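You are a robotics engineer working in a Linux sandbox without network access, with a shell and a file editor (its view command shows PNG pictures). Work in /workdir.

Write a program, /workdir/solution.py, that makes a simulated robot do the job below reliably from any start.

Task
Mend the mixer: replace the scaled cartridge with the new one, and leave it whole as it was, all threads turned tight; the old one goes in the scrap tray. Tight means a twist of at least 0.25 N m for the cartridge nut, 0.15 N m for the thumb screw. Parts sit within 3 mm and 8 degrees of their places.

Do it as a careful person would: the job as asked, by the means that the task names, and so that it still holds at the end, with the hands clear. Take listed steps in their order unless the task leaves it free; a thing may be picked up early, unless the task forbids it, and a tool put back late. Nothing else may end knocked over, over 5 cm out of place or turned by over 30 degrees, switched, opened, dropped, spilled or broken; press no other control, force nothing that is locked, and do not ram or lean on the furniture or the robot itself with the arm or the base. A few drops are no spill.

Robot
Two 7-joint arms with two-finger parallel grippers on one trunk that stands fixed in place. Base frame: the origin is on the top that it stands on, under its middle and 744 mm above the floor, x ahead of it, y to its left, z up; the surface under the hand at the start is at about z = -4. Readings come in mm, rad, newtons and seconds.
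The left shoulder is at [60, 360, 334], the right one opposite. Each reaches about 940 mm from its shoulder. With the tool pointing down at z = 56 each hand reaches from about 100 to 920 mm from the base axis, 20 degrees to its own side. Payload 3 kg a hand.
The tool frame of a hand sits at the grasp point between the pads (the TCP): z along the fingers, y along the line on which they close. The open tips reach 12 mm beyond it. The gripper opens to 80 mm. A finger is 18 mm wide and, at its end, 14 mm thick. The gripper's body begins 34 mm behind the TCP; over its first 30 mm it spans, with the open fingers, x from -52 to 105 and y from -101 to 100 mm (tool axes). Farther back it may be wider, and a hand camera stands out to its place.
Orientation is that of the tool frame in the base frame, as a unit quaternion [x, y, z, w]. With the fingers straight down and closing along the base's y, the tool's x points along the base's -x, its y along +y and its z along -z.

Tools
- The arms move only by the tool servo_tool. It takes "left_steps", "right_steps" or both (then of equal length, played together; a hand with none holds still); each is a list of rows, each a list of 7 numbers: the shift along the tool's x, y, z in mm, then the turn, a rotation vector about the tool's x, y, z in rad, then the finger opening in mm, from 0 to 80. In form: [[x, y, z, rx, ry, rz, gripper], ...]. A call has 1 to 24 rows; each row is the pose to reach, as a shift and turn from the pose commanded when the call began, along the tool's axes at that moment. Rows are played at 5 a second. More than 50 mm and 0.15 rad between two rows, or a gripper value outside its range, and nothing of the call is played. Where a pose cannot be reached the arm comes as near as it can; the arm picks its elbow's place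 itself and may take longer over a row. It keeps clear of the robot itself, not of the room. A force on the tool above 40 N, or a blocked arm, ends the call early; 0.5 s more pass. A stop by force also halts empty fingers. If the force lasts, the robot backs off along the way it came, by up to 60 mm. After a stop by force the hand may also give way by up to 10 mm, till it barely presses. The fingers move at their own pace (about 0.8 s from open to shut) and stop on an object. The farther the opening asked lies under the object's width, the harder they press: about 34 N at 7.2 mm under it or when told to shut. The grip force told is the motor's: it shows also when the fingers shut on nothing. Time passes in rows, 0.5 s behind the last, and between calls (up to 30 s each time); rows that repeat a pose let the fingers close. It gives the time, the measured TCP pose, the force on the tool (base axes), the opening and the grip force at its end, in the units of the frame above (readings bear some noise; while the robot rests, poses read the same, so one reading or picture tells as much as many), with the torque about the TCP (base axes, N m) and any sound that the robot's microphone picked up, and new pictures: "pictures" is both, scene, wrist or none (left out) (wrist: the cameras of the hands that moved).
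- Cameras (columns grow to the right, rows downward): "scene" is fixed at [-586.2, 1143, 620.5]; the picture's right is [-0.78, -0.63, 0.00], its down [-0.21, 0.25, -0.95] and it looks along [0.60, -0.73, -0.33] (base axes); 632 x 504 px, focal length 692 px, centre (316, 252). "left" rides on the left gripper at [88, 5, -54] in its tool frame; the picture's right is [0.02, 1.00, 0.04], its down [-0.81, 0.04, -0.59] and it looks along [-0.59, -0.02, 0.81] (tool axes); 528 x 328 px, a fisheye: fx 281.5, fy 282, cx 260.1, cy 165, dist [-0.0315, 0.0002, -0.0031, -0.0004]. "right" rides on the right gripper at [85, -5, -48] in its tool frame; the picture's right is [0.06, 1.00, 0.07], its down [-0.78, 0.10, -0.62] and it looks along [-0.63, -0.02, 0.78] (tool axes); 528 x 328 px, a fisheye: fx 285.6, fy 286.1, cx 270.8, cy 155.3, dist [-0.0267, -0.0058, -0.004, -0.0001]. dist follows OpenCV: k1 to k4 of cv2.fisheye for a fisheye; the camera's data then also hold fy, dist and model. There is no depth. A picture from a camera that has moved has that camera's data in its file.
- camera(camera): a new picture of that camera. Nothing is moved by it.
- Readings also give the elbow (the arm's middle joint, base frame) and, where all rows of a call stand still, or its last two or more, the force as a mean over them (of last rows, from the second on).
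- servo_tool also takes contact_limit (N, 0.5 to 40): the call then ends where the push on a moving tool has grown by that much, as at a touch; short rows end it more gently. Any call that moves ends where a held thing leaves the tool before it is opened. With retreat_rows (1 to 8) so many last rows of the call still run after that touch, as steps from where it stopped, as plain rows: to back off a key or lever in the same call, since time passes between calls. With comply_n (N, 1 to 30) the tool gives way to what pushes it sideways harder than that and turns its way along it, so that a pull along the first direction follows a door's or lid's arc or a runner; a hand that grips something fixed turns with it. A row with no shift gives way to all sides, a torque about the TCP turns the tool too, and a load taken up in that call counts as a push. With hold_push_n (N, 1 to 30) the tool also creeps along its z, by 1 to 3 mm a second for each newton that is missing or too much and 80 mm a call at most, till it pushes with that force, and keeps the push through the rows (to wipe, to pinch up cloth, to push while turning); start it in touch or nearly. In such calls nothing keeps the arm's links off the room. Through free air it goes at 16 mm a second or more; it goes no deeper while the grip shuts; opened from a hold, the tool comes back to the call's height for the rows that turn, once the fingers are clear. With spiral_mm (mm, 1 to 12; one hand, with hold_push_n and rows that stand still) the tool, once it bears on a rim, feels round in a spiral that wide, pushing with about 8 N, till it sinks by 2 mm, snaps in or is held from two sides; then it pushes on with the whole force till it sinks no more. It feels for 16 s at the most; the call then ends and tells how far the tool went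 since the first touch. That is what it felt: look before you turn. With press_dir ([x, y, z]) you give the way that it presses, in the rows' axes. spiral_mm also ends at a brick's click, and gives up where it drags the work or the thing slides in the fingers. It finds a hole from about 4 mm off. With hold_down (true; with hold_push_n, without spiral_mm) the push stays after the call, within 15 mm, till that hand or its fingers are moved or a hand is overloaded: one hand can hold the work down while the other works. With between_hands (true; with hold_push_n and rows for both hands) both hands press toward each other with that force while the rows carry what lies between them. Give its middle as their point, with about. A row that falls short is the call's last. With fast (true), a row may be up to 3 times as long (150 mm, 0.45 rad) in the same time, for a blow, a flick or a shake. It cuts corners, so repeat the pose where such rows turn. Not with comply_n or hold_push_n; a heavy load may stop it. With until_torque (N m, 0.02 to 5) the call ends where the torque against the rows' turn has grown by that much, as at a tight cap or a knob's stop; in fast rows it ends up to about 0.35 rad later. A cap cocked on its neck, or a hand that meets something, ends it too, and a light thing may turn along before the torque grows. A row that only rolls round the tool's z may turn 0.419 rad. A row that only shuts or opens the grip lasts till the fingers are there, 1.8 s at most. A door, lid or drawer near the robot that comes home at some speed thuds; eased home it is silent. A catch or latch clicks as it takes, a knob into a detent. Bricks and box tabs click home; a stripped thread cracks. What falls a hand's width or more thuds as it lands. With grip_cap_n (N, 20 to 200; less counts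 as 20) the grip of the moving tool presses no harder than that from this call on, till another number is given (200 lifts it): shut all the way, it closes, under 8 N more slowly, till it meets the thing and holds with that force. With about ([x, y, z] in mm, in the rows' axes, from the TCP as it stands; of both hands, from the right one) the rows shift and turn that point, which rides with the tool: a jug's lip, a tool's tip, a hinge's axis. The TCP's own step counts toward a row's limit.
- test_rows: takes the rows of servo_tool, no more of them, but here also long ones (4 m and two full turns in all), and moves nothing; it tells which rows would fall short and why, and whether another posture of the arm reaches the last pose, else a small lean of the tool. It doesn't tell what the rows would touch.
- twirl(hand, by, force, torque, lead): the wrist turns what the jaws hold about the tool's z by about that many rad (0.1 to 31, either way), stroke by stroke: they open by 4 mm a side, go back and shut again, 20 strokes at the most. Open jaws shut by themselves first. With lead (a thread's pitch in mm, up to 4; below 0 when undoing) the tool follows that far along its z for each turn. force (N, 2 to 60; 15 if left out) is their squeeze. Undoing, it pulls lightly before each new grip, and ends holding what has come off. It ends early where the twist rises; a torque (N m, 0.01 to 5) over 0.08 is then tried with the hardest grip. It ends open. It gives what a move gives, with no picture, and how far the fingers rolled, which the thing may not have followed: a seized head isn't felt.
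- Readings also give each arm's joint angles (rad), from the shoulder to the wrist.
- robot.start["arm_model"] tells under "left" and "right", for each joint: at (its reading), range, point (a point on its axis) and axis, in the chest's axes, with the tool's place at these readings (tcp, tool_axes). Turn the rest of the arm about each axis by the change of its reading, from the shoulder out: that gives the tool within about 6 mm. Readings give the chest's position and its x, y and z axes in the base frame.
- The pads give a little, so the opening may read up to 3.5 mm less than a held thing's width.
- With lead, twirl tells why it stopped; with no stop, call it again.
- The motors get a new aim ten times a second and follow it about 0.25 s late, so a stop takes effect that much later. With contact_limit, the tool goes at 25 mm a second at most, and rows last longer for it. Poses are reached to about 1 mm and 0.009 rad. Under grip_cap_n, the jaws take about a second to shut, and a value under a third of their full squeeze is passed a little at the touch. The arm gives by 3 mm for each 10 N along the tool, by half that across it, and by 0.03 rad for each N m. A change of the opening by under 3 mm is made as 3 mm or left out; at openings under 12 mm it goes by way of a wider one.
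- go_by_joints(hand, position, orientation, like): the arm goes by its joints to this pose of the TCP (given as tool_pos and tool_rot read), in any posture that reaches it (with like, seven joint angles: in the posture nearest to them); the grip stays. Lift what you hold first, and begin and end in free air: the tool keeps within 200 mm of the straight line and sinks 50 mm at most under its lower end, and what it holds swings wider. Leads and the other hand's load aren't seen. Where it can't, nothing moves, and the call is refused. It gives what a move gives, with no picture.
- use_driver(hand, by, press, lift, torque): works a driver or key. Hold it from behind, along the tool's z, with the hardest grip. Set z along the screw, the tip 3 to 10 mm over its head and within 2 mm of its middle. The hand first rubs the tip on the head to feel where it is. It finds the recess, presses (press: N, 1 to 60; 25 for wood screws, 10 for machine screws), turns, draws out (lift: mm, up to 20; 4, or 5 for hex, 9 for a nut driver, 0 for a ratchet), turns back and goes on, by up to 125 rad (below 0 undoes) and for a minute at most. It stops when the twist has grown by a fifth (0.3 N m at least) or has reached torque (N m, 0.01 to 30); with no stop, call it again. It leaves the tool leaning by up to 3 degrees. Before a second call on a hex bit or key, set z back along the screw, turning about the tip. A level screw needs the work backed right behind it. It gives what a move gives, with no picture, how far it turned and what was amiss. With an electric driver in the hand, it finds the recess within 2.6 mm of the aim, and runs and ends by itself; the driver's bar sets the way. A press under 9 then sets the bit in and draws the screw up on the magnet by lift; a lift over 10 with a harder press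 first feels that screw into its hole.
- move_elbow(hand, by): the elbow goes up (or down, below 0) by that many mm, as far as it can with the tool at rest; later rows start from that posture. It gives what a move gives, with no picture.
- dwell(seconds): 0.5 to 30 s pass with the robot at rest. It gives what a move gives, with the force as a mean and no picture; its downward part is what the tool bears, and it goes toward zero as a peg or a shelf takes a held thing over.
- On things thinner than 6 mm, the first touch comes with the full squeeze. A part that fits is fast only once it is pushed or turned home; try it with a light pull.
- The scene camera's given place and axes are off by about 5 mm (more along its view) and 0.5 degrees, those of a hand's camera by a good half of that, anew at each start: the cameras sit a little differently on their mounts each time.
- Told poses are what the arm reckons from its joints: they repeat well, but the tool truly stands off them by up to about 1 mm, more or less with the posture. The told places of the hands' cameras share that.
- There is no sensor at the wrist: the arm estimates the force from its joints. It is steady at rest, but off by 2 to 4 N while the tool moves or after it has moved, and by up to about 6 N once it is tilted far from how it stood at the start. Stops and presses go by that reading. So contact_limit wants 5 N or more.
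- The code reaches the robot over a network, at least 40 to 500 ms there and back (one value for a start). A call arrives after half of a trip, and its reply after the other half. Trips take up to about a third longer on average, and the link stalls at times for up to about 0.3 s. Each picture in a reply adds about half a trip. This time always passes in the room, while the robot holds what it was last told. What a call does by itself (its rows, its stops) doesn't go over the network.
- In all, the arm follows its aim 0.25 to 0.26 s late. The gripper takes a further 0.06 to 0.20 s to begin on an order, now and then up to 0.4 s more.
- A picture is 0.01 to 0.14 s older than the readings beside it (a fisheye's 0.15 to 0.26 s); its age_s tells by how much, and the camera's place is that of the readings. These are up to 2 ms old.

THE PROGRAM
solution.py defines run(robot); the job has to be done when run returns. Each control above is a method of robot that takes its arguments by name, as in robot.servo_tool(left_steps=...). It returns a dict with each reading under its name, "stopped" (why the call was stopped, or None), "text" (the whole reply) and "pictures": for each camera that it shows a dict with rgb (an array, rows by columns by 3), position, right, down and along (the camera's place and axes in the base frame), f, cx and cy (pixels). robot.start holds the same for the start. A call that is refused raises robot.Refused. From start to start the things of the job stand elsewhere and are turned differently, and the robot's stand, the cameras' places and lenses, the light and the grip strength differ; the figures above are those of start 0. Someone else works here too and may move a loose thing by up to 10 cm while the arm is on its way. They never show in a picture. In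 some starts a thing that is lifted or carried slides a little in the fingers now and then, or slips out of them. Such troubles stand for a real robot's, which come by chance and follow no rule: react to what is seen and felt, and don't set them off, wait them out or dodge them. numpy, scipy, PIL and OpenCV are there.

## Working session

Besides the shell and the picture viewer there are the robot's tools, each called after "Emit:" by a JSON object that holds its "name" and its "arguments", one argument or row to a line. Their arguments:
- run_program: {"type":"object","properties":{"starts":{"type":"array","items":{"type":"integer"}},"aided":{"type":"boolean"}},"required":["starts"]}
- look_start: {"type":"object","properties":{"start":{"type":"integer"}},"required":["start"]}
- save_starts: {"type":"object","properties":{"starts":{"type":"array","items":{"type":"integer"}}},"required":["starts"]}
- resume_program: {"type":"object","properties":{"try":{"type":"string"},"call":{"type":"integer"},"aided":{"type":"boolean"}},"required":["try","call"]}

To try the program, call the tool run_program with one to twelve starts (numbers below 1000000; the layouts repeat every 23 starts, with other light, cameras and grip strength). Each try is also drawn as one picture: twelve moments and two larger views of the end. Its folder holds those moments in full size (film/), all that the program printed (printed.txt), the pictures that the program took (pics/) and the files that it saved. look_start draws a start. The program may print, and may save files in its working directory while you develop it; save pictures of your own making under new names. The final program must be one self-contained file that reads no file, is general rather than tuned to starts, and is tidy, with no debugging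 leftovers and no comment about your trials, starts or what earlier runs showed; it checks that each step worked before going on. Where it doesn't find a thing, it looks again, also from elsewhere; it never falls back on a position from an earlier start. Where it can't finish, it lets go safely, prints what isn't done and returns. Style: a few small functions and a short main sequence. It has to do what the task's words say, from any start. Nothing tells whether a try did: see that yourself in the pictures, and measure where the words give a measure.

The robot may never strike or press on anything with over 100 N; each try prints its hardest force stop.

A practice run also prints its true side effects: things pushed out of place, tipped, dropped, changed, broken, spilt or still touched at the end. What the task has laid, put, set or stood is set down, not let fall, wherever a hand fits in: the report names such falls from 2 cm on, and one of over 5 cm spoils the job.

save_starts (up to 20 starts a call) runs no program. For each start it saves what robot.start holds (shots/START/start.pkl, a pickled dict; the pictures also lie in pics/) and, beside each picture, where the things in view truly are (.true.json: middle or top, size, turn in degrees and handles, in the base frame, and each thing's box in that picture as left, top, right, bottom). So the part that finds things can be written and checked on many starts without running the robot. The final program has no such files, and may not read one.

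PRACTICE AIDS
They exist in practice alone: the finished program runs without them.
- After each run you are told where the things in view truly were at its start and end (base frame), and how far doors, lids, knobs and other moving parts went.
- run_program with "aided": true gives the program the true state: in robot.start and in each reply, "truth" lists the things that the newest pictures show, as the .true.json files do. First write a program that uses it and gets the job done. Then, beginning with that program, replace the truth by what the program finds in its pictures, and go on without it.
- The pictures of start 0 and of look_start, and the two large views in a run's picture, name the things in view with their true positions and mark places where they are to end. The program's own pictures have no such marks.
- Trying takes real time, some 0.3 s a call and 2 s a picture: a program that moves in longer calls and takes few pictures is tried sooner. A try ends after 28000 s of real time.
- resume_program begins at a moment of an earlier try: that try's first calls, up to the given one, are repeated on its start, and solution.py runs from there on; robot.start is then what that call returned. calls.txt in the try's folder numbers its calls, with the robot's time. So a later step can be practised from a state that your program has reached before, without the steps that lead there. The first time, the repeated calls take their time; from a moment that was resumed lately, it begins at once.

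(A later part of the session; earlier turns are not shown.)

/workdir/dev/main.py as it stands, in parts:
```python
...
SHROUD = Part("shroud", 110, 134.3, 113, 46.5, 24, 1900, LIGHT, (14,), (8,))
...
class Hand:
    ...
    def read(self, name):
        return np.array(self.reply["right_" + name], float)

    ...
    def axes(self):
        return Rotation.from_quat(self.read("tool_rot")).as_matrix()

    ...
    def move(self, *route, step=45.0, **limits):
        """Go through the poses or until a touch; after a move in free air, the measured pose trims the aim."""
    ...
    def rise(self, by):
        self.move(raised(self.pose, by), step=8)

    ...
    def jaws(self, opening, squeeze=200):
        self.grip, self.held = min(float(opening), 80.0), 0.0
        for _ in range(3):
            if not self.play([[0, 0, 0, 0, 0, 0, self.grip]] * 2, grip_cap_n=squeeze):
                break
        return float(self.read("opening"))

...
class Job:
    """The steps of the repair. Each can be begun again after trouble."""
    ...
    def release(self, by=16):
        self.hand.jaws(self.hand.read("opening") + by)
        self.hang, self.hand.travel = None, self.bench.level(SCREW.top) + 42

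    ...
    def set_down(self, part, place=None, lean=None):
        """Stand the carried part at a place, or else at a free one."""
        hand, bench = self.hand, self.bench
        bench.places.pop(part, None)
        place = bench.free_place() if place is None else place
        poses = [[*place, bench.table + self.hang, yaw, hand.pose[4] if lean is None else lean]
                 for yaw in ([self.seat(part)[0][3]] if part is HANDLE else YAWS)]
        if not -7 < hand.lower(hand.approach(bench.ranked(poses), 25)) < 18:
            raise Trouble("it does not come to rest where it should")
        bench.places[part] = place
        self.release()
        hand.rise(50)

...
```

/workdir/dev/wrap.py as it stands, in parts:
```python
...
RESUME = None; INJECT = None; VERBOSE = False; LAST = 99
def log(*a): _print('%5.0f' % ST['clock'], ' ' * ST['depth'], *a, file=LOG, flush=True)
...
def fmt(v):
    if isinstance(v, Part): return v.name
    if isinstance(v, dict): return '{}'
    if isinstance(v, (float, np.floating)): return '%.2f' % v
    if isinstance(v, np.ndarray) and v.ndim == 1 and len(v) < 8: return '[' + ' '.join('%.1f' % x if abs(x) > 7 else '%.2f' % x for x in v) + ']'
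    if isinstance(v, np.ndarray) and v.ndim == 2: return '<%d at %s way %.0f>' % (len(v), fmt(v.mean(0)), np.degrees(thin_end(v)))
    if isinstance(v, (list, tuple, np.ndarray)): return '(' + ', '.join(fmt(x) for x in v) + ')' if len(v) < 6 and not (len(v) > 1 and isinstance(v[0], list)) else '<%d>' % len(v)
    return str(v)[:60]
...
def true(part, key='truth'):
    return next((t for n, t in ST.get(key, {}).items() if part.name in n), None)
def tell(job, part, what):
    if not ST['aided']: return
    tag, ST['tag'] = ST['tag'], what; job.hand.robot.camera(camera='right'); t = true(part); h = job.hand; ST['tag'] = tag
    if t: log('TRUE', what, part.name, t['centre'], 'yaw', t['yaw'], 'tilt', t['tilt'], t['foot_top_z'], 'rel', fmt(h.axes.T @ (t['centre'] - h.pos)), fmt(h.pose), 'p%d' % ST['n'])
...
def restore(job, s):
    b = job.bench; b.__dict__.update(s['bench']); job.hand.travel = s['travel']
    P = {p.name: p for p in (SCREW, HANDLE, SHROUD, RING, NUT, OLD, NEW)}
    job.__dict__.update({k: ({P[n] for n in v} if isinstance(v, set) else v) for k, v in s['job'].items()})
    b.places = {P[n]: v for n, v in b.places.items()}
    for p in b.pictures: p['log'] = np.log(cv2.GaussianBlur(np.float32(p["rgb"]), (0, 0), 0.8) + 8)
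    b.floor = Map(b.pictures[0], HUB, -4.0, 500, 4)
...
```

```bash
cd /workdir && cat dev/wrap.py dev/inj.py dev/res.py dev/sum.sh dev/ed.py dev/mont.py dev/off.py
```

```text
# ---------------- development wrapper ----------------
import pickle, traceback, base64, zlib
LOG = open('log.txt', 'w'); ST = dict(depth=0, clock=0, n=0, truth={}, tests=0, tag='', calls=0, k=0, texts=[])
RESUME = None; INJECT = None; VERBOSE = False; LAST = 99
def log(*a): _print('%5.0f' % ST['clock'], ' ' * ST['depth'], *a, file=LOG, flush=True)
_print = print
def print(*a): log('PRINT', *a)
def fmt(v):
    if isinstance(v, Part): return v.name
    if isinstance(v, dict): return '{}'
    if isinstance(v, (float, np.floating)): return '%.2f' % v
    if isinstance(v, np.ndarray) and v.ndim == 1 and len(v) < 8: return '[' + ' '.join('%.1f' % x if abs(x) > 7 else '%.2f' % x for x in v) + ']'
    if isinstance(v, np.ndarray) and v.ndim == 2: return '<%d at %s way %.0f>' % (len(v), fmt(v.mean(0)), np.degrees(thin_end(v)))
    if isinstance(v, (list, tuple, np.ndarray)): return '(' + ', '.join(fmt(x) for x in v) + ')' if len(v) < 6 and not (len(v) > 1 and isinstance(v[0], list)) else '<%d>' % len(v)
    return str(v)[:60]
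class Spy:
    def __init__(s, r): s.r, s.start, s.Refused = r, r.start, r.Refused
    def __getattr__(s, name):
        def call(**k):
            fake = INJECT(k) if INJECT and name == 'servo_tool' else None
            ST['calls'] += 1
            r = getattr(s.r, name)(**k)
            if fake:
                ST['calls'] += 1; r = dict(s.r.servo_tool(right_steps=[[0] * 7] * 2)); r['stopped'] = 'INJECTED: the held thing left the tool'
                ST['calls'] += 1; s.r.servo_tool(right_steps=[[0] * 7])
            ST['clock'] = r.get('clock', ST['clock'])
            if name == 'test_rows':
                ST['tests'] += 1; ST['last_test'] = r['text']
                if VERBOSE: log('test', len(k['right_steps']), fmt(ST['trial']), r['text'][:200].replace('right hand would fall short:', ''))
                return r
            extra = [l[:150] for l in r['text'].split('\n') if not l.startswith(('left', 'right', 'chest', 'clock', 'head ', 'stops so', 'hardest', 'stopped', 'picture')) and l.strip()]
            if r['stopped'] and 'asked' not in r['stopped']: log('STOP', r['stopped'][:120])
            if extra and name != 'camera': log('NOTE', extra)
            if 'right_elbow' in r and (r['right_elbow'][1] < ST.get('ey', -440) - 5 or (abs(r['right_joint angles'][2]) > ST.get('q3', 1.2) + 0.1)):
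                ST['ey'] = min(r['right_elbow'][1], ST.get('ey', -440)); ST['q3'] = max(ST.get('q3', 1.2), abs(r['right_joint angles'][2])); log('ELBOW', r['right_elbow'], r['right_joint angles'])
            if 'right_wrist_torque' in r: ST['tz'] = (ST.get('tz', (0, 0))[1], r['right_wrist_torque'][2])
            if name == 'camera' and 'hand' in ST:
                pic = dict(r['pictures']['right']); pic['truth'] = r.get('truth'); ST['n'] += 1
                ST['truth'] = {t['name']: t for t in pic['truth'] or []}; ST.setdefault('all', {}).update(ST['truth'])
                pic.update(tool_p=ST['hand'].pos, tool_R=ST['hand'].axes, mount_error=ST['job'].bench.mount_error.copy())
                pickle.dump(pic, open('p%03d_%s.pkl' % (ST['n'], ST['tag']), 'wb'))
            return r
        return call
def true(part, key='truth'):
    return next((t for n, t in ST.get(key, {}).items() if part.name in n), None)
def tell(job, part, what):
    if not ST['aided']: return
    tag, ST['tag'] = ST['tag'], what; job.hand.robot.camera(camera='right'); t = true(part); h = job.hand; ST['tag'] = tag
    if t: log('TRUE', what, part.name, t['centre'], 'yaw', t['yaw'], 'tilt', t['tilt'], t['foot_top_z'], 'rel', fmt(h.axes.T @ (t['centre'] - h.pos)), fmt(h.pose), 'p%d' % ST['n'])
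def dump(job, name):
    d = {k: v for k, v in job.bench.__dict__.items() if k != 'hand'}
    d['places'] = {p.name: v for p, v in d['places'].items()}
    if 'pictures' in d: d['pictures'] = [{k: v for k, v in p.items() if k != 'log'} for p in d['pictures']]; d.pop('floor')
    j = {k: ({p.name for p in v} if isinstance(v, set) else v) for k, v in job.__dict__.items() if k not in ('hand', 'bench')}
    pickle.dump(dict(bench=d, job=j, travel=job.hand.travel, calls=ST['calls'], k=ST['k'], n=ST['n']), open(name, 'wb'))
def restore(job, s):
    b = job.bench; b.__dict__.update(s['bench']); job.hand.travel = s['travel']
    P = {p.name: p for p in (SCREW, HANDLE, SHROUD, RING, NUT, OLD, NEW)}
    job.__dict__.update({k: ({P[n] for n in v} if isinstance(v, set) else v) for k, v in s['job'].items()})
    b.places = {P[n]: v for n, v in b.places.items()}
    for p in b.pictures: p['log'] = np.log(cv2.GaussianBlur(np.float32(p["rgb"]), (0, 0), 0.8) + 8)
    b.floor = Map(b.pictures[0], HUB, -4.0, 500, 4)
def spy(owner, name, after=None, quiet=False, before=None):
    f = owner.get(name) if isinstance(owner, dict) else getattr(owner, name, None)
    if f is None: return
    def g(*a, **k):
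        args = ', '.join(fmt(x) for x in a if not isinstance(x, (Hand, Bench, Job)))
        if before: before(*a)
        if not quiet: log(name, args)
        ST['depth'] += 1; n = ST['tests']
        try: out = f(*a, **k)
        except Trouble as e:
            if not getattr(e, 'told', 0): log('TROUBLE in', name, str(e)[:80], fmt(ST['hand'].pose), 'open', ST['hand'].read('opening'), 'call', ST['calls'], ST.get('last_test', '')[28:130] if 'no way' in str(e) else ''); e.told = 1
            raise
        finally: ST['depth'] -= 1
        if out is not None and (name != 'approach' or ST['tests'] - n > 1): log(name if quiet else ' ', '->', fmt(out), 'tests %d' % (ST['tests'] - n) if name == 'approach' else 'p%d' % ST['n'] if 'match' in name else '')
        if after: after(out, *a)
        return out
    g.__name__ = name
    if isinstance(owner, dict): owner[name] = g
    else: setattr(owner, name, g)
def after_find(out, bench, part, *a):
    t = true(SCREW if part is HANDLE else part)
    if t: log('  TRUE', t['centre'], 'yaw', (true(part) or t)['yaw'], 'tilt', t['tilt'], 'err', fmt(out[0] - t['centre'][:2]) if out else None)
def before_search(bench, part, *a): ST['all'] = {}; ST['tag'] = 'search'; dump(ST['job'], 'search%03d_%s.st' % (ST['n'], part.name.replace(' ', '-')))
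def after_search(out, bench, part, *a):
    ST['tag'] = 'again'
    for p in [part] + [SCREW] * (part is HANDLE):
        t = true(p, 'all')
        log('  TRUE FELL', p.name, *([t['centre'], 'yaw', t['yaw'], 'tilt', t['tilt'], t['foot_top_z']] if t else ['unseen']))
def after_measure(out, job, *a):
    b = job.bench; log('MEASURED', fmt(b.axis), 'table %.1f scale %.3f lever %.1f' % (b.table, b.scale, np.degrees(b.lever) - 270), 'mount', fmt(b.mount_error), 'tray', fmt(b.tray))
def after_release(out, job, *a):
    if ST.get('step') == 'tighten': log('twist %.2f yaw %.2f z %.1f grip %.0f' % (ST['tz'][0] - ST['tz'][1], job.hand.pose[3], job.hand.pos[2], ST.get('ff', 0)))
def after_shut(out, job, *a): ST['ff'] = job.hand.read('finger_force')
_attempt = Job.attempt
def attempt(job, step, part):
    ST['k'] += 1
    if RESUME and ST['k'] < RESUME['k'] or ST['k'] > LAST: return True
    if RESUME and ST['k'] == RESUME['k']: restore(job, RESUME)
    ST.update(step=step.__name__, part=part, tag=part.name.split()[0 if 'cartridge' == part.name.split()[-1] else -1])
    dump(job, 'step%02d.st' % ST['k']); log('STEP', ST['k'], step.__name__, part.name, 'call', ST['calls'])
    ok = _attempt(job, step, part); tell(job, part, 'done')
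    return ok
Job.attempt = attempt
spy(Job, 'measure', after_measure, quiet=True); spy(Job, 'fetch', quiet=True); spy(Job, 'feel', quiet=True); spy(Job, 'touch', quiet=True)
for n in ('recover', 'stand_up', 'tip_over', 'relocate'): spy(Job, n)
for n in ('unscrew', 'take_off', 'scrap', 'refit', 'tighten', 'straddle'): spy(Job, n, quiet=True)
spy(Job, 'grip', lambda out, job, *a: tell(job, ST['part'], 'held'), quiet=True)
spy(Job, 'set_down', lambda out, job, part, *a: ST['step'] != 'take_off' and tell(job, part, 'set'), quiet=True)
spy(Job, 'release', after_release, quiet=True); spy(Job, 'shut_on', after_shut, quiet=True)
spy(Bench, 'find', after_find); spy(Bench, 'find_tray', quiet=True); spy(Bench, 'search', after_search, before=before_search); spy(Hand, 'lower', quiet=True); spy(Hand, 'approach', quiet=True)
for n in ('round_match', 'bar_angle'): spy(globals(), n, quiet=True)
_init, _run, _reach, _park = Job.__init__, run, Hand.reachable, park_left_arm
def init(self, robot): _init(self, robot); ST['hand'], ST['job'] = self.hand, self
def reach(self, poses): ST['trial'] = poses[-1]; return _reach(self, poses)
Job.__init__, Hand.reachable = init, reach
def park_left_arm(robot):
    if not RESUME: _park(robot)
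def run(robot):
    ST['aided'] = 'truth' in robot.start or bool(RESUME)
    if RESUME: ST['calls'] = RESUME['calls']
    try: _run(Spy(robot)); log('END')
    except Exception as e: log('CRASH', traceback.format_exc())
    _print('\n' * 1500)

import time
_rng = np.random.default_rng(int(time.time() * 1e6) % 2 ** 31)
P_DROP = dict(default=0.3); NEAR = 0.3
def INJECT(k):
    job = ST.get('job')
    if not job or not job.hang or not job.hand.held or 'right_steps' not in k: ST['armed'] = True; return
    rows = k['right_steps']
    if ST.get('armed') and len(k) == 1 and len(rows) > 8:
        ST['armed'] = False
        name = ST['part'].name
        if (ST['k'] in ST.setdefault('dropped', set())) or _rng.random() > P_DROP.get(name, P_DROP['default']): return
        ST['dropped'].add(ST['k'])
        n = int(_rng.integers(3, len(rows) - 1))
        k['right_steps'] = rows[:n] + [r[:6] + [job.hand.held + 14] for r in rows[n:n + 3]]
        log('INJECT', name, 'row', n, 'of', len(rows), 'at', fmt(job.hand.aim + job.hand.aim_axes @ rows[n][:3]))
        return True
# usage: res.py RUN STEP [extra files...] -> solution.py ; prints call
import sys,pickle,base64,zlib
raw=open(f'/workdir/runs/{sys.argv[1]}/step{int(sys.argv[2]):02d}.st','rb').read()
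s=open('/workdir/dev/main.py').read()+open('/workdir/dev/wrap.py').read()
s+='\nRESUME = pickle.loads(zlib.decompress(base64.b64decode(%r)))\n'%base64.b64encode(zlib.compress(raw))
for f in sys.argv[3:]: s+= open(f).read() if f.endswith('.py') else '\n'+f+'\n'
open('/workdir/solution.py','w').write(s)
print('call',pickle.loads(raw)['calls'])
for d in /workdir/runs/$1_*; do echo "== $(basename $d) $(grep -h MEASURED $d/log.txt | cut -c17-70) last: $(grep STEP $d/log.txt | tail -1 | cut -c8-50) | $(tail -1 $d/log.txt | cut -c1-40)"; grep -hE "TROUBLE|CRASH|Error|FELL|Not done|leant|ELBOW|STOP s|INJECT " $d/log.txt | cut -c1-${W:-200} | head -${N:-8}; done
import re
class Ed:
    def __init__(s,f='/workdir/dev/main.py'): s.f=f; s.s=open(f).read()
    def rep(s,a,b):
        assert s.s.count(a)==1,(s.s.count(a),a); s.s=s.s.replace(a,b)
    def fn(s,name,new):
        m=list(re.finditer(r'^( *)def %s\(.*?\n(?=\n+(?:\1\S|\S)|\Z)'%name,s.s,re.S|re.M))
        assert len(m)==1,(name,len(m)); m=m[0]
        new=new.strip('\n')
        s.s=s.s[:m.start()]+(new+'\n' if new else '')+s.s[m.end()+(0 if new else 1):]
    def save(s):
        import ast; ast.parse(s.s); open(s.f,'w').write(s.s); print(len(s.s.split('\n')),'lines')
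import sys,pickle,numpy as np,cv2,glob
from PIL import Image
def load(f):
    if f.endswith('.pkl'): return pickle.load(open(f,'rb'))['rgb']
    return np.array(Image.open(f).convert('RGB'))
def mont(ims,cols,out,scale=1,labels=None):
    ims=[cv2.resize(i,None,fx=scale,fy=scale,interpolation=cv2.INTER_CUBIC) for i in ims]
    if labels:
        for i,l in zip(ims,labels): cv2.putText(i,str(l),(3,14),0,0.45,(255,255,0),1)
    h=max(i.shape[0] for i in ims); w=max(i.shape[1] for i in ims)
    ims=[np.pad(i,((0,h-i.shape[0]),(0,w-i.shape[1]),(0,0))) for i in ims]
    while len(ims)%cols: ims.append(ims[0]*0)
    Image.fromarray(np.vstack([np.hstack(ims[i:i+cols]) for i in range(0,len(ims),cols)])).save(out)
if __name__=='__main__':
    cols=int(sys.argv[1]); sc=float(sys.argv[2]); fs=sys.argv[3:]
    crop=None
    if fs[0].startswith('c='): crop=list(map(int,fs[0][2:].split(','))); fs=fs[1:]
    ims=[load(f) for f in fs]
    if crop: ims=[np.ascontiguousarray(i[crop[1]:crop[3],crop[0]:crop[2]]) for i in ims]
    ims=[(255*(i/255.)**0.75).astype(np.uint8) for i in ims]
    mont(ims,cols,'/workdir/dev/m.png',sc,[f.split('/')[-1] for f in fs])
import sys,pickle,glob,time; sys.path.insert(0,'/workdir/dev')
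from main import *
from mont import mont
np.set_printoptions(precision=2,suppress=True,linewidth=200)
def load(f):
    p=pickle.load(open(f,'rb'))
    p['log']=np.log(cv2.GaussianBlur(np.float32(p["rgb"]), (0, 0), 0.8) + 8)
    p['limits']=498, project(p, p['tool_p']+p['tool_R']@[12,0,TIP])[1]
    p['T']={t['name']:t for t in p.get('truth') or []}
    return p
```

```bash
cd /workdir && sed -i 's/self.seat(part)\[0\]\[3\]/self.seat(part)[3]/' dev/main.py && grep -n "seat(" dev/main.py && sed -n 285,450p dev/main.py
```

```text
477:    def seat(self, part):
514:                 for yaw in ([self.seat(part)[3]] if part is HANDLE else YAWS)]
616:            self.grip(part, [self.seat(part)])
684:        hand, pose = self.hand, self.seat(part)


def round_match(view, part, scale):
    """By what contrast a place looks most like the part's top, and that place."""
    tint = view.colour @ np.float32(part.tint)
    contrast = (cv2.erode(tint, view.circles(np.multiply(part.on, scale)))
                - cv2.dilate(tint, view.circles(np.multiply(part.off, scale))))
    return view.peak(contrast * (view.depth(np.pad(view.shown[1:-1, 1:-1], 1)) > max(part.on + part.off)))


def middle(picture, place, z, radius):
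    """The point near a place about which the edges within the radius are symmetric."""
    view = Map(picture, place, z, radius + 2, 0.25)
    edges = view.slopes(0.5) * np.clip(radius + 1 - view.away(place), 0, 1)[..., None]
    mirrored = -signal.fftconvolve(edges, edges, mode="same", axes=(0, 1)).sum(-1)
    return (place + view.peak(mirrored * (view.away(place) < 8))[1]) / 2


def bar_angle(picture, place, z, length, half_width):
    """The direction of a bar that runs through a place, from its two mirrored edges."""
    along, across = np.meshgrid(np.linspace(*length, 20), np.linspace(*half_width, 12), indexing="ij")

    def edge(angle, side):
        xy = place + along[..., None] * heading(angle) + side * across[..., None] * heading(angle + np.pi / 2)
        colour, shown = sample(picture, xy, z)
        return (np.diff(colour, axis=1) * shown[:, 1:, None]).mean(0)

    return max(np.radians(np.arange(0, 360, 0.5)), key=lambda a: (edge(a, 1) * edge(a, -1)).sum())


def thin_end(cells):
    """The direction in which a long patch of cells tapers."""
    cells = cells - cells.mean(0)
    along = np.linalg.eigh(cells.T @ cells)[1][:, 1]
    return np.arctan2(*(along * np.sum((cells @ along) ** 3))[::-1])


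class Bench:
    """Looks for things and keeps what is known of the table."""

    def __init__(self, hand):
        self.hand = hand
        self.mount_error = np.zeros(3)
        self.mount = hand.axes.T @ (self.picture()["position"] - hand.pos)
        self.table, self.scale, self.lever = -4.0, 1.0, np.pi
        self.axis = self.tray = None
        self.places = {}        # of the parts that are off the mixer

    def level(self, height):
        return self.table + height * self.scale

    def picture(self):
        hand = self.hand
        picture = dict(hand.robot.camera(camera="right")["pictures"]["right"])
        picture["position"] = picture["position"] + hand.axes @ self.mount_error
        picture["log"] = np.log(cv2.GaussianBlur(np.float32(picture["rgb"]), (0, 0), 0.8) + 8)
        fingertips = project(picture, hand.pos + hand.axes @ [12, 0, TIP])[1]
        picture["limits"], picture["hand"] = (picture["rgb"].shape[1] - 30, fingertips), hand.axes
        return picture

    def look(self, point, yaw=None):
        """A picture with the camera at a point, or as little over it as will do."""
        poses = [[*np.add(point, [0, 0, up]) - tool_axes(y, LOOK_LEAN) @ self.mount, y, LOOK_LEAN]
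                 for up in (0, 60, 120) for y in (YAWS[:-5:2] if yaw is None else [yaw])]
        self.hand.approach(self.ranked(poses, OPEN_HAND, 15) if yaw is None else poses, margins=[10])
        self.hand.jaws(80)
        return self.picture()

    def survey(self):
        """Map the bare table, and find the tray and roughly the mixer and the new cartridge."""
        self.pictures = [self.look(*view) for view in SURVEY]
        views = [Map(picture, HUB, self.table, 500, 4) for picture in self.pictures]
        self.floor = floor = views[0]
        clear = np.max([v.depth(v.shown & (abs(v.slopes(3)).max(-1) < 0.012)) for v in views], 0)
        patches = ndimage.label(clear > 40)[0]
        self.bare = floor.depth(patches != np.bincount(patches[(patches > 0) & (floor.away(HUB) < 200)]).argmax()) < 45
        self.colour = np.median(floor.colour[self.bare & floor.shown], 0)
        self.tray = best(map(self.tray_match, self.pictures))
        self.axis = best(round_match(Map(p, p["position"], self.level(SCREW.top), 300, 1.5), SCREW, 1.0)
                         for p in self.pictures)
        views = [Map(picture, HUB, self.table + 25, 400, 4) for picture in self.pictures]
        self.places[NEW] = best(v.peak(ndimage.gaussian_filter((v.colour - self.colour) @ BLUE * v.shown, 2))
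                                for v in views)

    def tray_match(self, picture):
        view = Map(picture, HUB, self.table + 15, 450, 3)
        yellow = ndimage.binary_fill_holes(view.shown & ((view.colour - self.colour) @ YELLOW > 0.5))
        return view.peak(ndimage.gaussian_filter(view.depth(yellow), 3))

    def find_tray(self):
        for view in [((*self.tray, 400), None), *SURVEY]:
            size, place = self.tray_match(self.look(*view))
            if size > 36:
                self.tray = place
                return place
        raise Trouble("the scrap tray is not in sight")

    def find(self, part, place, z):
        """The middle of the top, at height z, of a part that stands near a place, with the picture; or None."""
        for up in (140, 150, 200):
            picture = self.look((*place, z + up))
            contrast, seen = round_match(Map(picture, place, z, 60, 1), part, self.scale)
            if contrast > 0.15 and np.linalg.norm(seen - place) < 8:
                return middle(picture, seen, z, self.scale * max(part.width / 2 + 3, 17)), picture
            if contrast > 0.05:
                place = seen
        return None

    def search(self, part):
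        """Seek a part among what has changed since the survey; give the cells that it covers, or None."""
        self.places.pop(part, None)
        known = self.mixer(PARTS) + self.loose()
        known = [(place, radius + 4, z) for place, radius, foot, top in known for z in np.linspace(foot, top, 4)]
        patches = [(0.3, None)]
        for view, before in zip(SURVEY, self.pictures):
            now, then = (Map(p, HUB, self.table + 14, 380, 1) for p in (self.look(*view), before))
            change = now.colour - (self.colour if part is NEW else then.colour)
            change -= cv2.resize(ndimage.median_filter(change[::10, ::10], (13, 13, 1)), now.shown.shape)
            changed = change @ BLUE > 0.2 if part is NEW else np.linalg.norm(change, axis=-1) > 0.25
            changed &= now.shown & ~np.any([now.behind(*disc) for disc in known], 0) & (now.away(RIGHT_BASE) > 150)
            labels, count = ndimage.label(ndimage.binary_opening(ndimage.binary_fill_holes(changed), iterations=3))
            new_edges = abs(now.slopes(1)).sum(-1) - 0.8 * abs(then.slopes(1)).sum(-1)
            for patch in (labels == k + 1 for k in range(count)):
                fit = np.exp(-abs(np.log(patch.sum() / part.area / self.scale ** 2)))
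                tint = np.percentile(now.colour[patch] @ part.tint, 80) - max(self.colour @ part.tint, 0)
                if new_edges[patch].sum() > 0 and (part.tint == LIGHT or tint > 0.15):
                    patches.append((fit, now.xy[patch]))
        cells = best(patches)
        if cells is not None:
            self.places[part] = cells.mean(0) - 25 * (part is HANDLE) * heading(thin_end(cells))
        return cells

    def lever_angle(self, picture, hub, z):
        return bar_angle(picture, hub, z, np.array([27, 65]) * self.scale, np.array([6, 13]) * self.scale)

    def drums(self, part, place, sunk=0.0):
        """A part as upright drums: place, radius, foot, top."""
        drums = [(place, max(part.width / 2, 12), part.foot, part.top)]
        if part in (OLD, NEW):
            drums += [(place, 18, part.foot, RIM)]
        if part is HANDLE:
            drums += [(place + d * heading(self.lever), 11, 146, part.top if d else SCREW.top) for d in range(0, 95, 15)]
        return [(at, radius * self.scale, self.level(foot - sunk), self.level(top - sunk)) for at, radius, foot, top in drums]

    def mixer(self, parts):
        drums = [(self.axis, 24, self.table, self.level(RIM))]
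        drums += [(self.axis + d * heading(self.lever), 14, *map(self.level, SPOUT)) for d in range(30, 125, 15)]
        return drums + [drum for part in parts for drum in self.drums(part, self.axis)]

    def loose(self):
        return [drum for part, place in self.places.items() for drum in self.drums(part, place, part.foot)]

    def obstacles(self):
        tray = self.tray, 70, self.table, self.table + 28
        return [tray, *self.mixer(part for part in PARTS if part not in self.places), *self.loose()]

    def ranked(self, poses, shape=BODY, room=3):
        """The poses at which the hand has room, the roomiest and easiest first."""
        (places, radii, _, tops), costs = map(np.array, zip(*self.obstacles())), []
        for pose in np.array(poses, float):
            axes = tool_axes(*pose[3:])
            body = pose[:3] + shape @ axes.T
            gaps = np.maximum(np.linalg.norm(body[:, None, :2] - places, axis=-1) - radii, body[:, 2:] - tops)
            gap = min(gaps.min(), body[:, 2].min() - self.table, 3 * room)
            cells = np.int32((body[:, :2] - self.floor.xy[0, 0]) / self.floor.step).clip(0, len(self.bare) - 1)
            clutter = np.mean(~self.bare[tuple(cells.T)] & (body[:, 2] < 300) & (body[:, 0] > self.axis[0] + 100))
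```

```bash
cd /workdir && cat dev/main.py dev/wrap.py > solution.py && python3 -m pyflakes dev/main.py; python3 -c "import ast;ast.parse(open('solution.py').read())"
```

```text
python3.13: No module named pyflakes
```

Emit:
{"name": "run_program", "arguments": {
  "starts": [115,128,143],
  "aided": true
}}

```text
start 115: the program ran to its end; ended at 872 s after 460 calls; force stops 0; side effects: mt dome is still touched; picture: runs/027_start115/film.png
truly, at the start (base frame, mm): new cartridge middle [28.0, 95.0, 38.0], turned 131.0 degrees; mixer handle middle [108.0, 166.0, 138.0], turned -93.0 degrees; tap shroud middle [140.0, 164.0, 115.0], turned -93.0 degrees; scrap top [162.0, -64.0, 0.0], turned -108.0 degrees; leaflet middle [363.0, 435.0, 120.0], turned -81.0 degrees; screw rest middle [201.0, 397.0, 6.0], turned -104.0 degrees
truly, at the end (base frame, mm): new cartridge middle [140.0, 165.0, 100.0], turned 87.0 degrees; limiter ring middle [140.0, 165.0, 118.0], turned -93.0 degrees; mixer handle middle [288.0, 62.0, 6.0], turned -93.0 degrees; cartridge nut middle [140.0, 164.0, 104.0], turned 76.0 degrees; tap shroud middle [152.0, 170.0, 165.0], turned -93.0 degrees; thumb screw middle [320.0, 60.0, 15.0], turned -121.0 degrees; scaled cartridge middle [162.0, -66.0, 42.0], turned -24.0 degrees; scrap top [162.0, -64.0, 0.0], turned -108.0 degrees; scrap tray middle [162.0, -64.0, 12.0], turned -108.0 degrees; screw rest middle [201.0, 397.0, 6.0], turned -104.0 degrees; leaflet middle [363.0, 435.0, 120.0], turned -81.0 degrees

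start 128: the program ran to its end; ended at 796 s after 484 calls; force stops 1, the hardest at 40 N; side effects: none; picture: runs/027_start128/film.png
truly, at the start (base frame, mm): new cartridge middle [132.0, 188.0, 37.0], turned 134.0 degrees; mixer handle middle [144.0, -2.0, 134.0], turned -96.0 degrees; tap shroud middle [176.0, -5.0, 112.0], turned -96.0 degrees; thumb screw middle [176.0, -5.0, 144.0], turned 103.0 degrees; scrap top [183.0, -233.0, 0.0], turned -105.0 degrees; leaflet middle [461.0, 359.0, 130.0], turned -90.0 degrees; screw rest middle [245.0, 320.0, 6.0], turned -52.0 degrees
truly, at the end (base frame, mm): mixer handle middle [143.0, -2.0, 135.0], turned -95.0 degrees; tap shroud middle [176.0, -5.0, 112.0], turned -99.0 degrees; thumb screw middle [176.0, -5.0, 143.0], turned 21.0 degrees; scaled cartridge middle [183.0, -235.0, 41.0], turned -39.0 degrees; scrap tray middle [183.0, -233.0, 11.0], turned -105.0 degrees

start 143: the program ran to its end; ended at 912 s after 527 calls; force stops 0; side effects: none; picture: runs/027_start143/film.png
truly, at the start (base frame, mm): new cartridge middle [361.0, 203.0, 42.0], turned 14.0 degrees; mixer handle middle [107.0, 164.0, 149.0], turned -91.0 degrees; tap shroud middle [142.0, 164.0, 124.0], turned -91.0 degrees; thumb screw middle [142.0, 164.0, 159.0], turned 67.0 degrees; scrap top [136.0, -66.0, 1.0], turned -86.0 degrees; leaflet middle [387.0, 529.0, 128.0], turned -93.0 degrees; screw rest middle [130.0, 507.0, 7.0], turned -58.0 degrees
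truly, at the end (base frame, mm): new cartridge middle [142.0, 164.0, 109.0], turned 89.0 degrees; mixer handle middle [107.0, 164.0, 149.0], turned -91.0 degrees; tap shroud middle [142.0, 163.0, 126.0], turned -90.0 degrees; thumb screw middle [142.0, 164.0, 159.0], turned 5.0 degrees; scaled cartridge middle [135.0, -70.0, 46.0], turned -22.0 degrees; scrap top [136.0, -66.0, 1.0], turned -86.0 degrees; scrap tray middle [136.0, -66.0, 12.0], turned -86.0 degrees
```

```bash
cd /workdir && bash dev/sum.sh 027; sed -n '/STEP 13/,$p' runs/027_start115/log.txt | cut -c1-200
```

```text
== 027_start115 [140.5 164.4] table -3.6 scale 0.969 lever -93.0 mount last: STEP 13 refit shroud call 413 |   872  END
  481       ELBOW [204.1, -287.2, 617.9] [-0.061, 0.485, 1.684, 2.487, -0.674, 0.836, 0.129]
  497      ELBOW [311.0, -450.0, 522.0] [-0.637, 0.845, 1.211, 2.391, -1.213, 0.838, -0.522]
  826   TROUBLE in refit it is not in its place [140.5 164.4 168.6 2.00 0.00] open 45.3 call 437 
  840   TROUBLE in refit it is not in its place [140.5 164.4 168.6 2.00 0.00] open 45.3 call 444 
  855   TROUBLE in refit it is not in its place [140.5 164.4 168.6 2.00 0.00] open 45.3 call 451 
  870   TROUBLE in refit it is not in its place [140.5 164.4 168.6 2.00 0.00] open 45.3 call 458 
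  872  PRINT Not done: refit shroud, refit handle, tighten thumb screw, scrap scaled cartridge
== 027_start128 [175.1 -4.46] table -2.6 scale 0.948 lever -95.0 mount last: STEP 16 scrap scaled cartridge call 479 |   796  END
  198     TROUBLE in lower the held thing left the tool [352.3 -108.1 31.8 2.00 -0.00] open 24.8 call 128 
  215     TRUE FELL shroud [356.0, -106.0, 8.0] yaw -99.0 tilt 0 [-4.0, 19.0]
  640     STOP stopped in row 24 (right hand): the force on the tool passed its limit at 40 N (the readings are from after the stop); t
== 027_start143 [142.0 163.7] table -2.8 scale 1.045 lever -90.5 mount last: STEP 16 scrap scaled cartridge call 521 |   911  END
  708   STOP stopped in row 2 (right hand): it sank and bears again, or is held from two sides; the commanded pose is now the measure
  775  STEP 13 refit shroud call 413
  775    find shroud, [324.0 -40.0], 19.95
  781     round_match -> (0.86, [324.0 -40.0]) p36
  781      -> ([324.4 -40.2], {}) 
  781      TRUE [324.0, -40.0, 8.0] yaw -93.0 tilt 0 err [0.38 -0.25]
  793    TRUE held shroud [325.0, -40.0, 8.0] yaw -94.0 tilt 0 [-4.0, 20.0] rel [0.25 -0.33 3.60] [324.4 -40.2 11.3 2.00 0.00] p37
  811   lower -> 1.59 
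  824    lower -> -15.05 
  826   feel -> -15.05 
  826   TROUBLE in refit it is not in its place [140.5 164.4 168.6 2.00 0.00] open 45.3 call 437 
  826  PRINT refit shroud: it is not in its place
  826  recover shroud
  839    lower -> -15.25 
  840   feel -> -15.25 
  840   TROUBLE in refit it is not in its place [140.5 164.4 168.6 2.00 0.00] open 45.3 call 444 
  840  PRINT refit shroud: it is not in its place
  840  recover shroud
  854    lower -> -15.65 
  855   feel -> -15.65 
  855   TROUBLE in refit it is not in its place [140.5 164.4 168.6 2.00 0.00] open 45.3 call 451 
  855  PRINT refit shroud: it is not in its place
  855  recover shroud
  869    lower -> -14.95 
  870   feel -> -14.95 
  870   TROUBLE in refit it is not in its place [140.5 164.4 168.6 2.00 0.00] open 45.3 call 458 
  870  PRINT refit shroud: it is not in its place
  870  recover shroud
  872  TRUE done shroud [152.0, 170.0, 165.0] yaw -93.0 tilt 2 [153.0, 178.0] rel [-0.14 -12.9 3.25] [140.5 164.4 168.6 2.00 0.00] p38
  872  PRINT Not done: refit shroud, refit handle, tighten thumb screw, scrap scaled cartridge
  872  END
```

```bash
cd /workdir && sed -n '422,440p' runs/027_start115/calls.txt | cut -c1-260; python3 dev/mont.py 2 1.5 runs/027_start115/p037* runs/027_start115/p038*; sed -n '/STEP 4/,/STEP 5/p' runs/027_start128/log.txt | cut -c1-200;  sed -n '/STEP 4/,/STEP 5/p' runs/027_start115/log.txt | cut -c1-200; grep -B8 -A6 "STOP s" runs/027_start128/log.txt | cut -c1-200
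```

```text
422 790.9 s servo_tool
423 793.0 s servo_tool
424 793.3 s camera
425 793.9 s test_rows
426 799.6 s servo_tool
427 801.3 s servo_tool
428 807.0 s servo_tool
429 809.0 s servo_tool
430 810.7 s servo_tool
431 812.2 s servo_tool
432 812.6 s test_rows
433 814.7 s servo_tool
434 816.4 s servo_tool
435 822.0 s servo_tool
436 824.3 s servo_tool
437 825.6 s servo_tool
438 827.1 s servo_tool
439 827.5 s test_rows
440 829.4 s servo_tool
  180  STEP 4 take_off shroud call 118
  190   TRUE held shroud [176.0, -5.0, 112.0] yaw -96.0 tilt 0 [101.0, 124.0] rel [0.71 -0.34 4.60] [175.1 -4.46 116.5 2.00 0.00] p10
  195     NOTE ['heard: pop']
  198     TROUBLE in lower the held thing left the tool [352.3 -108.1 31.8 2.00 -0.00] open 24.8 call 128 
  198  PRINT take_off shroud: the held thing left the tool
  198  recover shroud
  200   search shroud
  215     -> <2738 at [355.6 -106.4] way 137> 
  215     TRUE FELL shroud [356.0, -106.0, 8.0] yaw -99.0 tilt 0 [-4.0, 19.0]
  215  TRUE done shroud [356.0, -106.0, 8.0] yaw -99.0 tilt 0 [-4.0, 19.0] rel [-270.1 -279.9 282.2] [255.4 174.9 385.4 0.00 0.50] p14
  215  STEP 5 take_off limiter ring call 142
  237  STEP 4 take_off shroud call 132
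  248   TRUE held shroud [140.0, 164.0, 115.0] yaw -93.0 tilt 0 [103.0, 126.0] rel [-0.13 0.49 2.60] [140.5 164.4 117.9 2.00 0.00] p11
  254     NOTE ['heard: pop']
  260    lower -> -0.71 
  264  TRUE done shroud [324.0, -40.0, 8.0] yaw -93.0 tilt 0 [-4.0, 19.0] rel [-0.31 -0.75 52.9] [324.0 -39.9 60.6 2.00 0.00] p12
  264  STEP 5 take_off limiter ring call 145
  600  TRUE done limiter ring [176.0, -4.0, 115.0] yaw -96.0 tilt 0 [111.0, 120.0] rel [-0.73 -2.41 48.0] [175.1 -4.46 162.6 2.00 0.00] p34
  600  STEP 13 refit shroud call 368
  600    find shroud, [355.6 -106.4], 20.43
  605     round_match -> (0.81, [355.6 -105.4]) p35
  605      -> ([355.9 -105.5], {}) 
  605      TRUE [356.0, -106.0, 8.0] yaw -99.0 tilt 0 err [-0.15 0.52]
  615    TRUE held shroud [355.0, -106.0, 8.0] yaw -99.0 tilt 0 [-4.0, 19.0] rel [0.23 0.67 4.30] [355.9 -105.5 12.2 2.00 0.00] p36
  629   lower -> 1.41 
  640     STOP stopped in row 24 (right hand): the force on the tool passed its limit at 40 N (the readings are from after the stop); t
  640     NOTE ['heard: snap']
  640    lower -> -0.08 
  641   feel -> -0.08 
  641  TRUE done shroud [176.0, -5.0, 112.0] yaw -99.0 tilt 0 [101.0, 124.0] rel [1.48 -0.73 54.8] [175.1 -4.46 166.7 2.00 0.00] p37
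  641  STEP 14 refit handle call 392
  641    find handle, [368.0 -4.00], 28.35
```

View /workdir/dev/m.png

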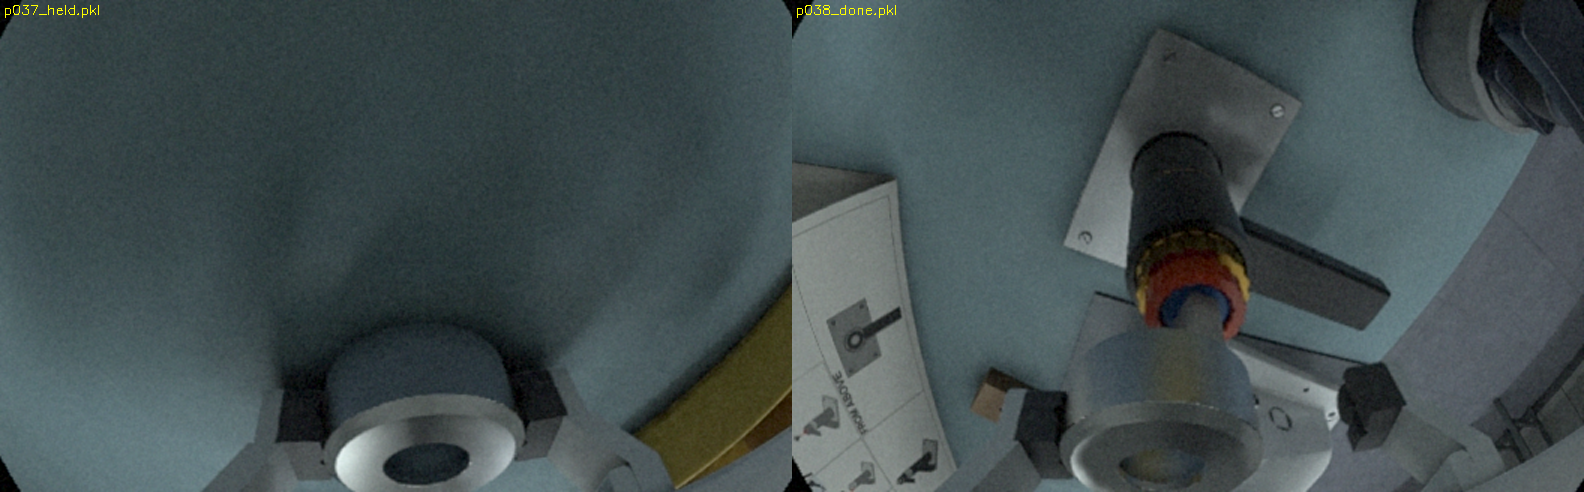

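```bash
cd /workdir && cat dev/x1.py | head -30; cat > dev/x2.py <<'EOF'

def _run(robot):
    job = Job(robot); restore(job, RESUME); h = job.hand; ST['part'] = SHROUD
    def show(w):
        log(w, 'open', h.read('opening'), 'ff', h.read('finger_force'), 'F tool', fmt(h.axes.T @ h.read('ft_force')), 'pos', fmt(h.pos)); tell(job, SHROUD, w)
    show('held')
    log(true(SHROUD))
    job.release(); show('released')
    x = np.array([*h.axes[:, 0], 0, 0]); p = h.pose.copy()
    for d in (3, 6, 9, 12):
        h.move(p + d * x, step=2); show('side %d' % d)
    h.move(p, step=4); show('back')
    h.rise(20); show('up')
EOF
python3 dev/res.py 027_start115 13 dev/x2.py
```

```text
def _run(robot):
    job = Job(robot); h = job.hand
    h.approach([[400, -100, 30, 2.0, 0]]); h.jaws(0)
    rng = np.random.default_rng(0)
    for step in (1, 1.5, 2, 2.6, 3.5, 5):
      for k in range(6):
        h.move([400, -100, 20 + rng.uniform(0, 4), 2.0, 0], step=8)
        h.play([[0, 0, step * (i + 1), 0, 0, 0, 0] for i in range(24)], contact_limit=8)
        log(step, h.pos[2], h.read('ft_force')[2], h.reply['stopped'][:150], [l for l in h.reply['text'].split('\n') if l.startswith(('stops so', 'hardest'))])
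call 413
```

Emit:
{"name": "resume_program", "arguments": {
  "try": "027_start115",
  "call": 430,
  "aided": true
}}

```text
start 115: the program ran to its end; ended at 826 s after 16 calls; force stops 0; side effects: mt dome is still touched; picture: runs/028_start115/film.png
truly, at the start (base frame, mm): new cartridge middle [28.0, 95.0, 38.0], turned 131.0 degrees; mixer handle middle [108.0, 166.0, 138.0], turned -93.0 degrees; tap shroud middle [140.0, 164.0, 115.0], turned -93.0 degrees; scrap top [162.0, -64.0, 0.0], turned -108.0 degrees; leaflet middle [363.0, 435.0, 120.0], turned -81.0 degrees; screw rest middle [201.0, 397.0, 6.0], turned -104.0 degrees
truly, at the end (base frame, mm): new cartridge middle [141.0, 165.0, 100.0], turned 87.0 degrees; mixer handle middle [288.0, 62.0, 6.0], turned -93.0 degrees; cartridge nut middle [140.0, 164.0, 104.0], turned 82.0 degrees; tap shroud middle [143.0, 165.0, 132.0], turned -94.0 degrees; thumb screw middle [320.0, 60.0, 15.0], turned -121.0 degrees; scaled cartridge middle [162.0, -66.0, 42.0], turned -24.0 degrees; scrap top [162.0, -64.0, 0.0], turned -108.0 degrees; scrap tray middle [162.0, -64.0, 12.0], turned -108.0 degrees; screw rest middle [201.0, 397.0, 6.0], turned -104.0 degrees; leaflet middle [363.0, 435.0, 120.0], turned -81.0 degrees
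```

```bash
cd /workdir && cut -c1-420 runs/028_start115/log.txt; python3 dev/mont.py 3 2 c=130,170,420,328 runs/028_start115/p00[1,2,4,6,7,8]*
```

```text
    0  held open 45.3 ff 25.8 F tool [-0.30 0.41 -1.20] pos [140.6 164.5 119.7]
    0  TRUE held shroud [141.0, 165.0, 116.0] yaw -94.0 tilt 0 [104.0, 128.0] rel [-0.29 -0.58 3.70] [140.6 164.5 119.7 2.00 0.00] p1
    0  {'name': 'tap shroud', 'centre': [141.0, 165.0, 116.0], 'size': [46.0, 46.0, 23.0], 'yaw': -94.0, 'tilt': 0, 'foot_top_z': [104.0, 128.0]}
  813  released open 59.2 ff 0.0 F tool [3.77 13.5 -1.43] pos [135.7 162.4 118.7]
  813  TRUE released shroud [141.0, 165.0, 117.0] yaw -93.0 tilt 5 [102.0, 131.0] rel [-0.12 -5.91 1.68] [140.6 164.5 119.7 2.00 0.00] p2
  815  side 3 open 59.5 ff 0.1 F tool [-4.71 10.6 0.85] pos [136.1 161.9 118.8]
  815  TRUE side 3 shroud [142.0, 165.0, 118.0] yaw -93.0 tilt 6 [103.0, 133.0] rel [-0.33 -6.65 0.82] [141.9 161.8 119.7 2.00 0.00] p3
  817  side 6 open 59.5 ff 0.0 F tool [-13.7 12.0 3.19] pos [136.1 161.4 119.2]
  817  TRUE side 6 shroud [142.0, 164.0, 118.0] yaw -93.0 tilt 6 [103.0, 133.0] rel [0.15 -6.44 1.22] [143.1 159.1 119.7 2.00 0.00] p4
  819  side 9 open 59.8 ff 0.0 F tool [-20.3 11.0 3.76] pos [135.9 161.1 119.5]
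  819  TRUE side 9 shroud [142.0, 164.0, 118.0] yaw -93.0 tilt 6 [104.0, 133.0] rel [-0.02 -6.75 1.54] [144.4 156.3 119.7 2.00 0.00] p5
  821  side 12 open 59.5 ff 0.1 F tool [-28.3 10.4 4.08] pos [135.7 160.5 120.4]
  821  TRUE side 12 shroud [141.0, 164.0, 119.0] yaw -93.0 tilt 5 [105.0, 132.0] rel [-0.87 -6.28 1.45] [145.7 153.6 119.8 2.00 0.00] p6
  823  back open 59.5 ff 0.1 F tool [3.20 13.1 -2.45] pos [136.5 161.5 119.1]
  823  TRUE back shroud [142.0, 164.0, 118.0] yaw -94.0 tilt 8 [103.0, 134.0] rel [0.03 -6.04 1.13] [140.6 164.5 119.7 2.00 0.00] p7
  825  up open 59.5 ff 0.0 F tool [2.32 10.7 4.17] pos [137.2 161.2 135.7]
  825  TRUE up shroud [143.0, 165.0, 132.0] yaw -94.0 tilt 0 [120.0, 144.0] rel [-1.05 -6.84 3.72] [140.6 164.5 139.7 2.00 0.00] p8
  825  END
```

View /workdir/dev/m.png

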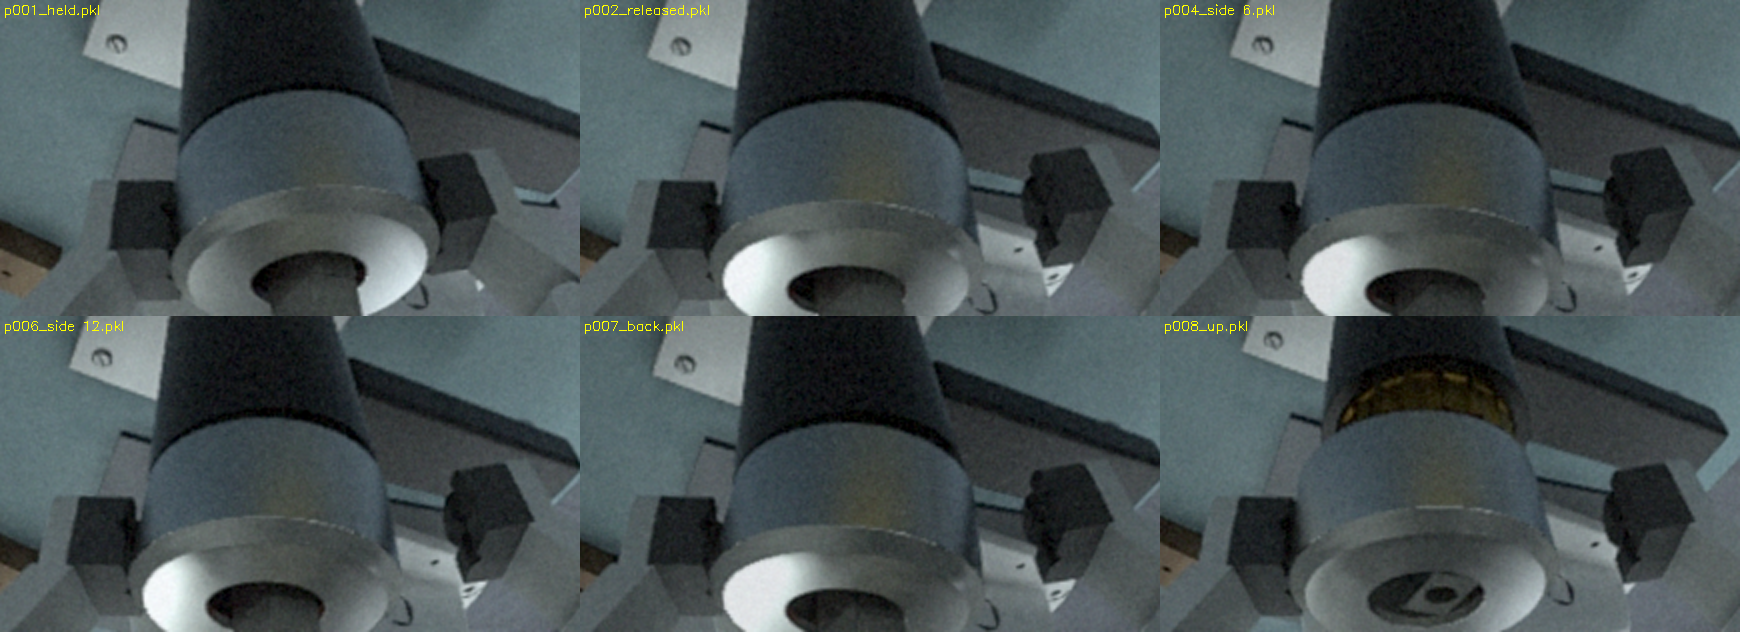

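```bash
cd /workdir && cat > dev/x2.py <<'EOF'

def _run(robot):
    job = Job(robot); restore(job, RESUME); h = job.hand; ST['part'] = SHROUD
    def show(w):
        h.robot.camera(camera='right'); t = true(SHROUD)
        log(w, 'open', h.read('opening'), 'ff', h.read('finger_force'), 'F tool', fmt(h.axes.T @ h.read('ft_force')), 'pos', fmt(h.pos), 'rel', t and fmt(h.axes.T @ (t['centre'] - h.pos)), t and t['tilt'])
    x, y, z = [np.array([*h.axes[:, k], 0, 0]) for k in range(3)]; p = h.pose.copy()
    def go(q, w):
        try: h.move(q, step=2)
        except Trouble as e: log('T', e)
        show(w)
    job.release(); show('released')
    for o in (70, 80):
        h.jaws(o); show('open')
    for d in (4, 8): go(p - d * y, 'away %d' % d)
    go(p, 'back')
    for d in (4, 8, 12): go(p - d * x, 'side -%d' % d)
    go(p, 'back')
    h.jaws(60)
    for d in (4, 8, 12): go(p + d * z, 'down %d' % d)
    go(p, 'back')
    h.jaws(0); show('squeeze'); job.release(); show('released')
    h.rise(20); show('up')
EOF
python3 dev/res.py 027_start115 13 dev/x2.py
```

```text
call 413
```

Emit:
{"name": "resume_program", "arguments": {
  "try": "027_start115",
  "call": 430,
  "aided": true
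}}

```text
start 115: the program ran to its end; ended at 857 s after 36 calls; force stops 4, the hardest at 45 N; side effects: none; picture: runs/029_start115/film.png
truly, at the start (base frame, mm): new cartridge middle [28.0, 95.0, 38.0], turned 131.0 degrees; mixer handle middle [108.0, 166.0, 138.0], turned -93.0 degrees; tap shroud middle [140.0, 164.0, 115.0], turned -93.0 degrees; scrap top [162.0, -64.0, 0.0], turned -108.0 degrees; leaflet middle [363.0, 435.0, 120.0], turned -81.0 degrees; screw rest middle [201.0, 397.0, 6.0], turned -104.0 degrees
truly, at the end (base frame, mm): new cartridge middle [141.0, 165.0, 100.0], turned 87.0 degrees; limiter ring middle [140.0, 165.0, 118.0], turned -93.0 degrees; mixer handle middle [288.0, 62.0, 6.0], turned -93.0 degrees; tap shroud middle [140.0, 164.0, 116.0], turned -93.0 degrees; thumb screw middle [320.0, 60.0, 15.0], turned -121.0 degrees; scaled cartridge middle [162.0, -66.0, 42.0], turned -24.0 degrees; scrap top [162.0, -64.0, 0.0], turned -108.0 degrees; scrap tray middle [162.0, -64.0, 12.0], turned -108.0 degrees; screw rest middle [201.0, 397.0, 6.0], turned -104.0 degrees; leaflet middle [363.0, 435.0, 120.0], turned -81.0 degrees
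```

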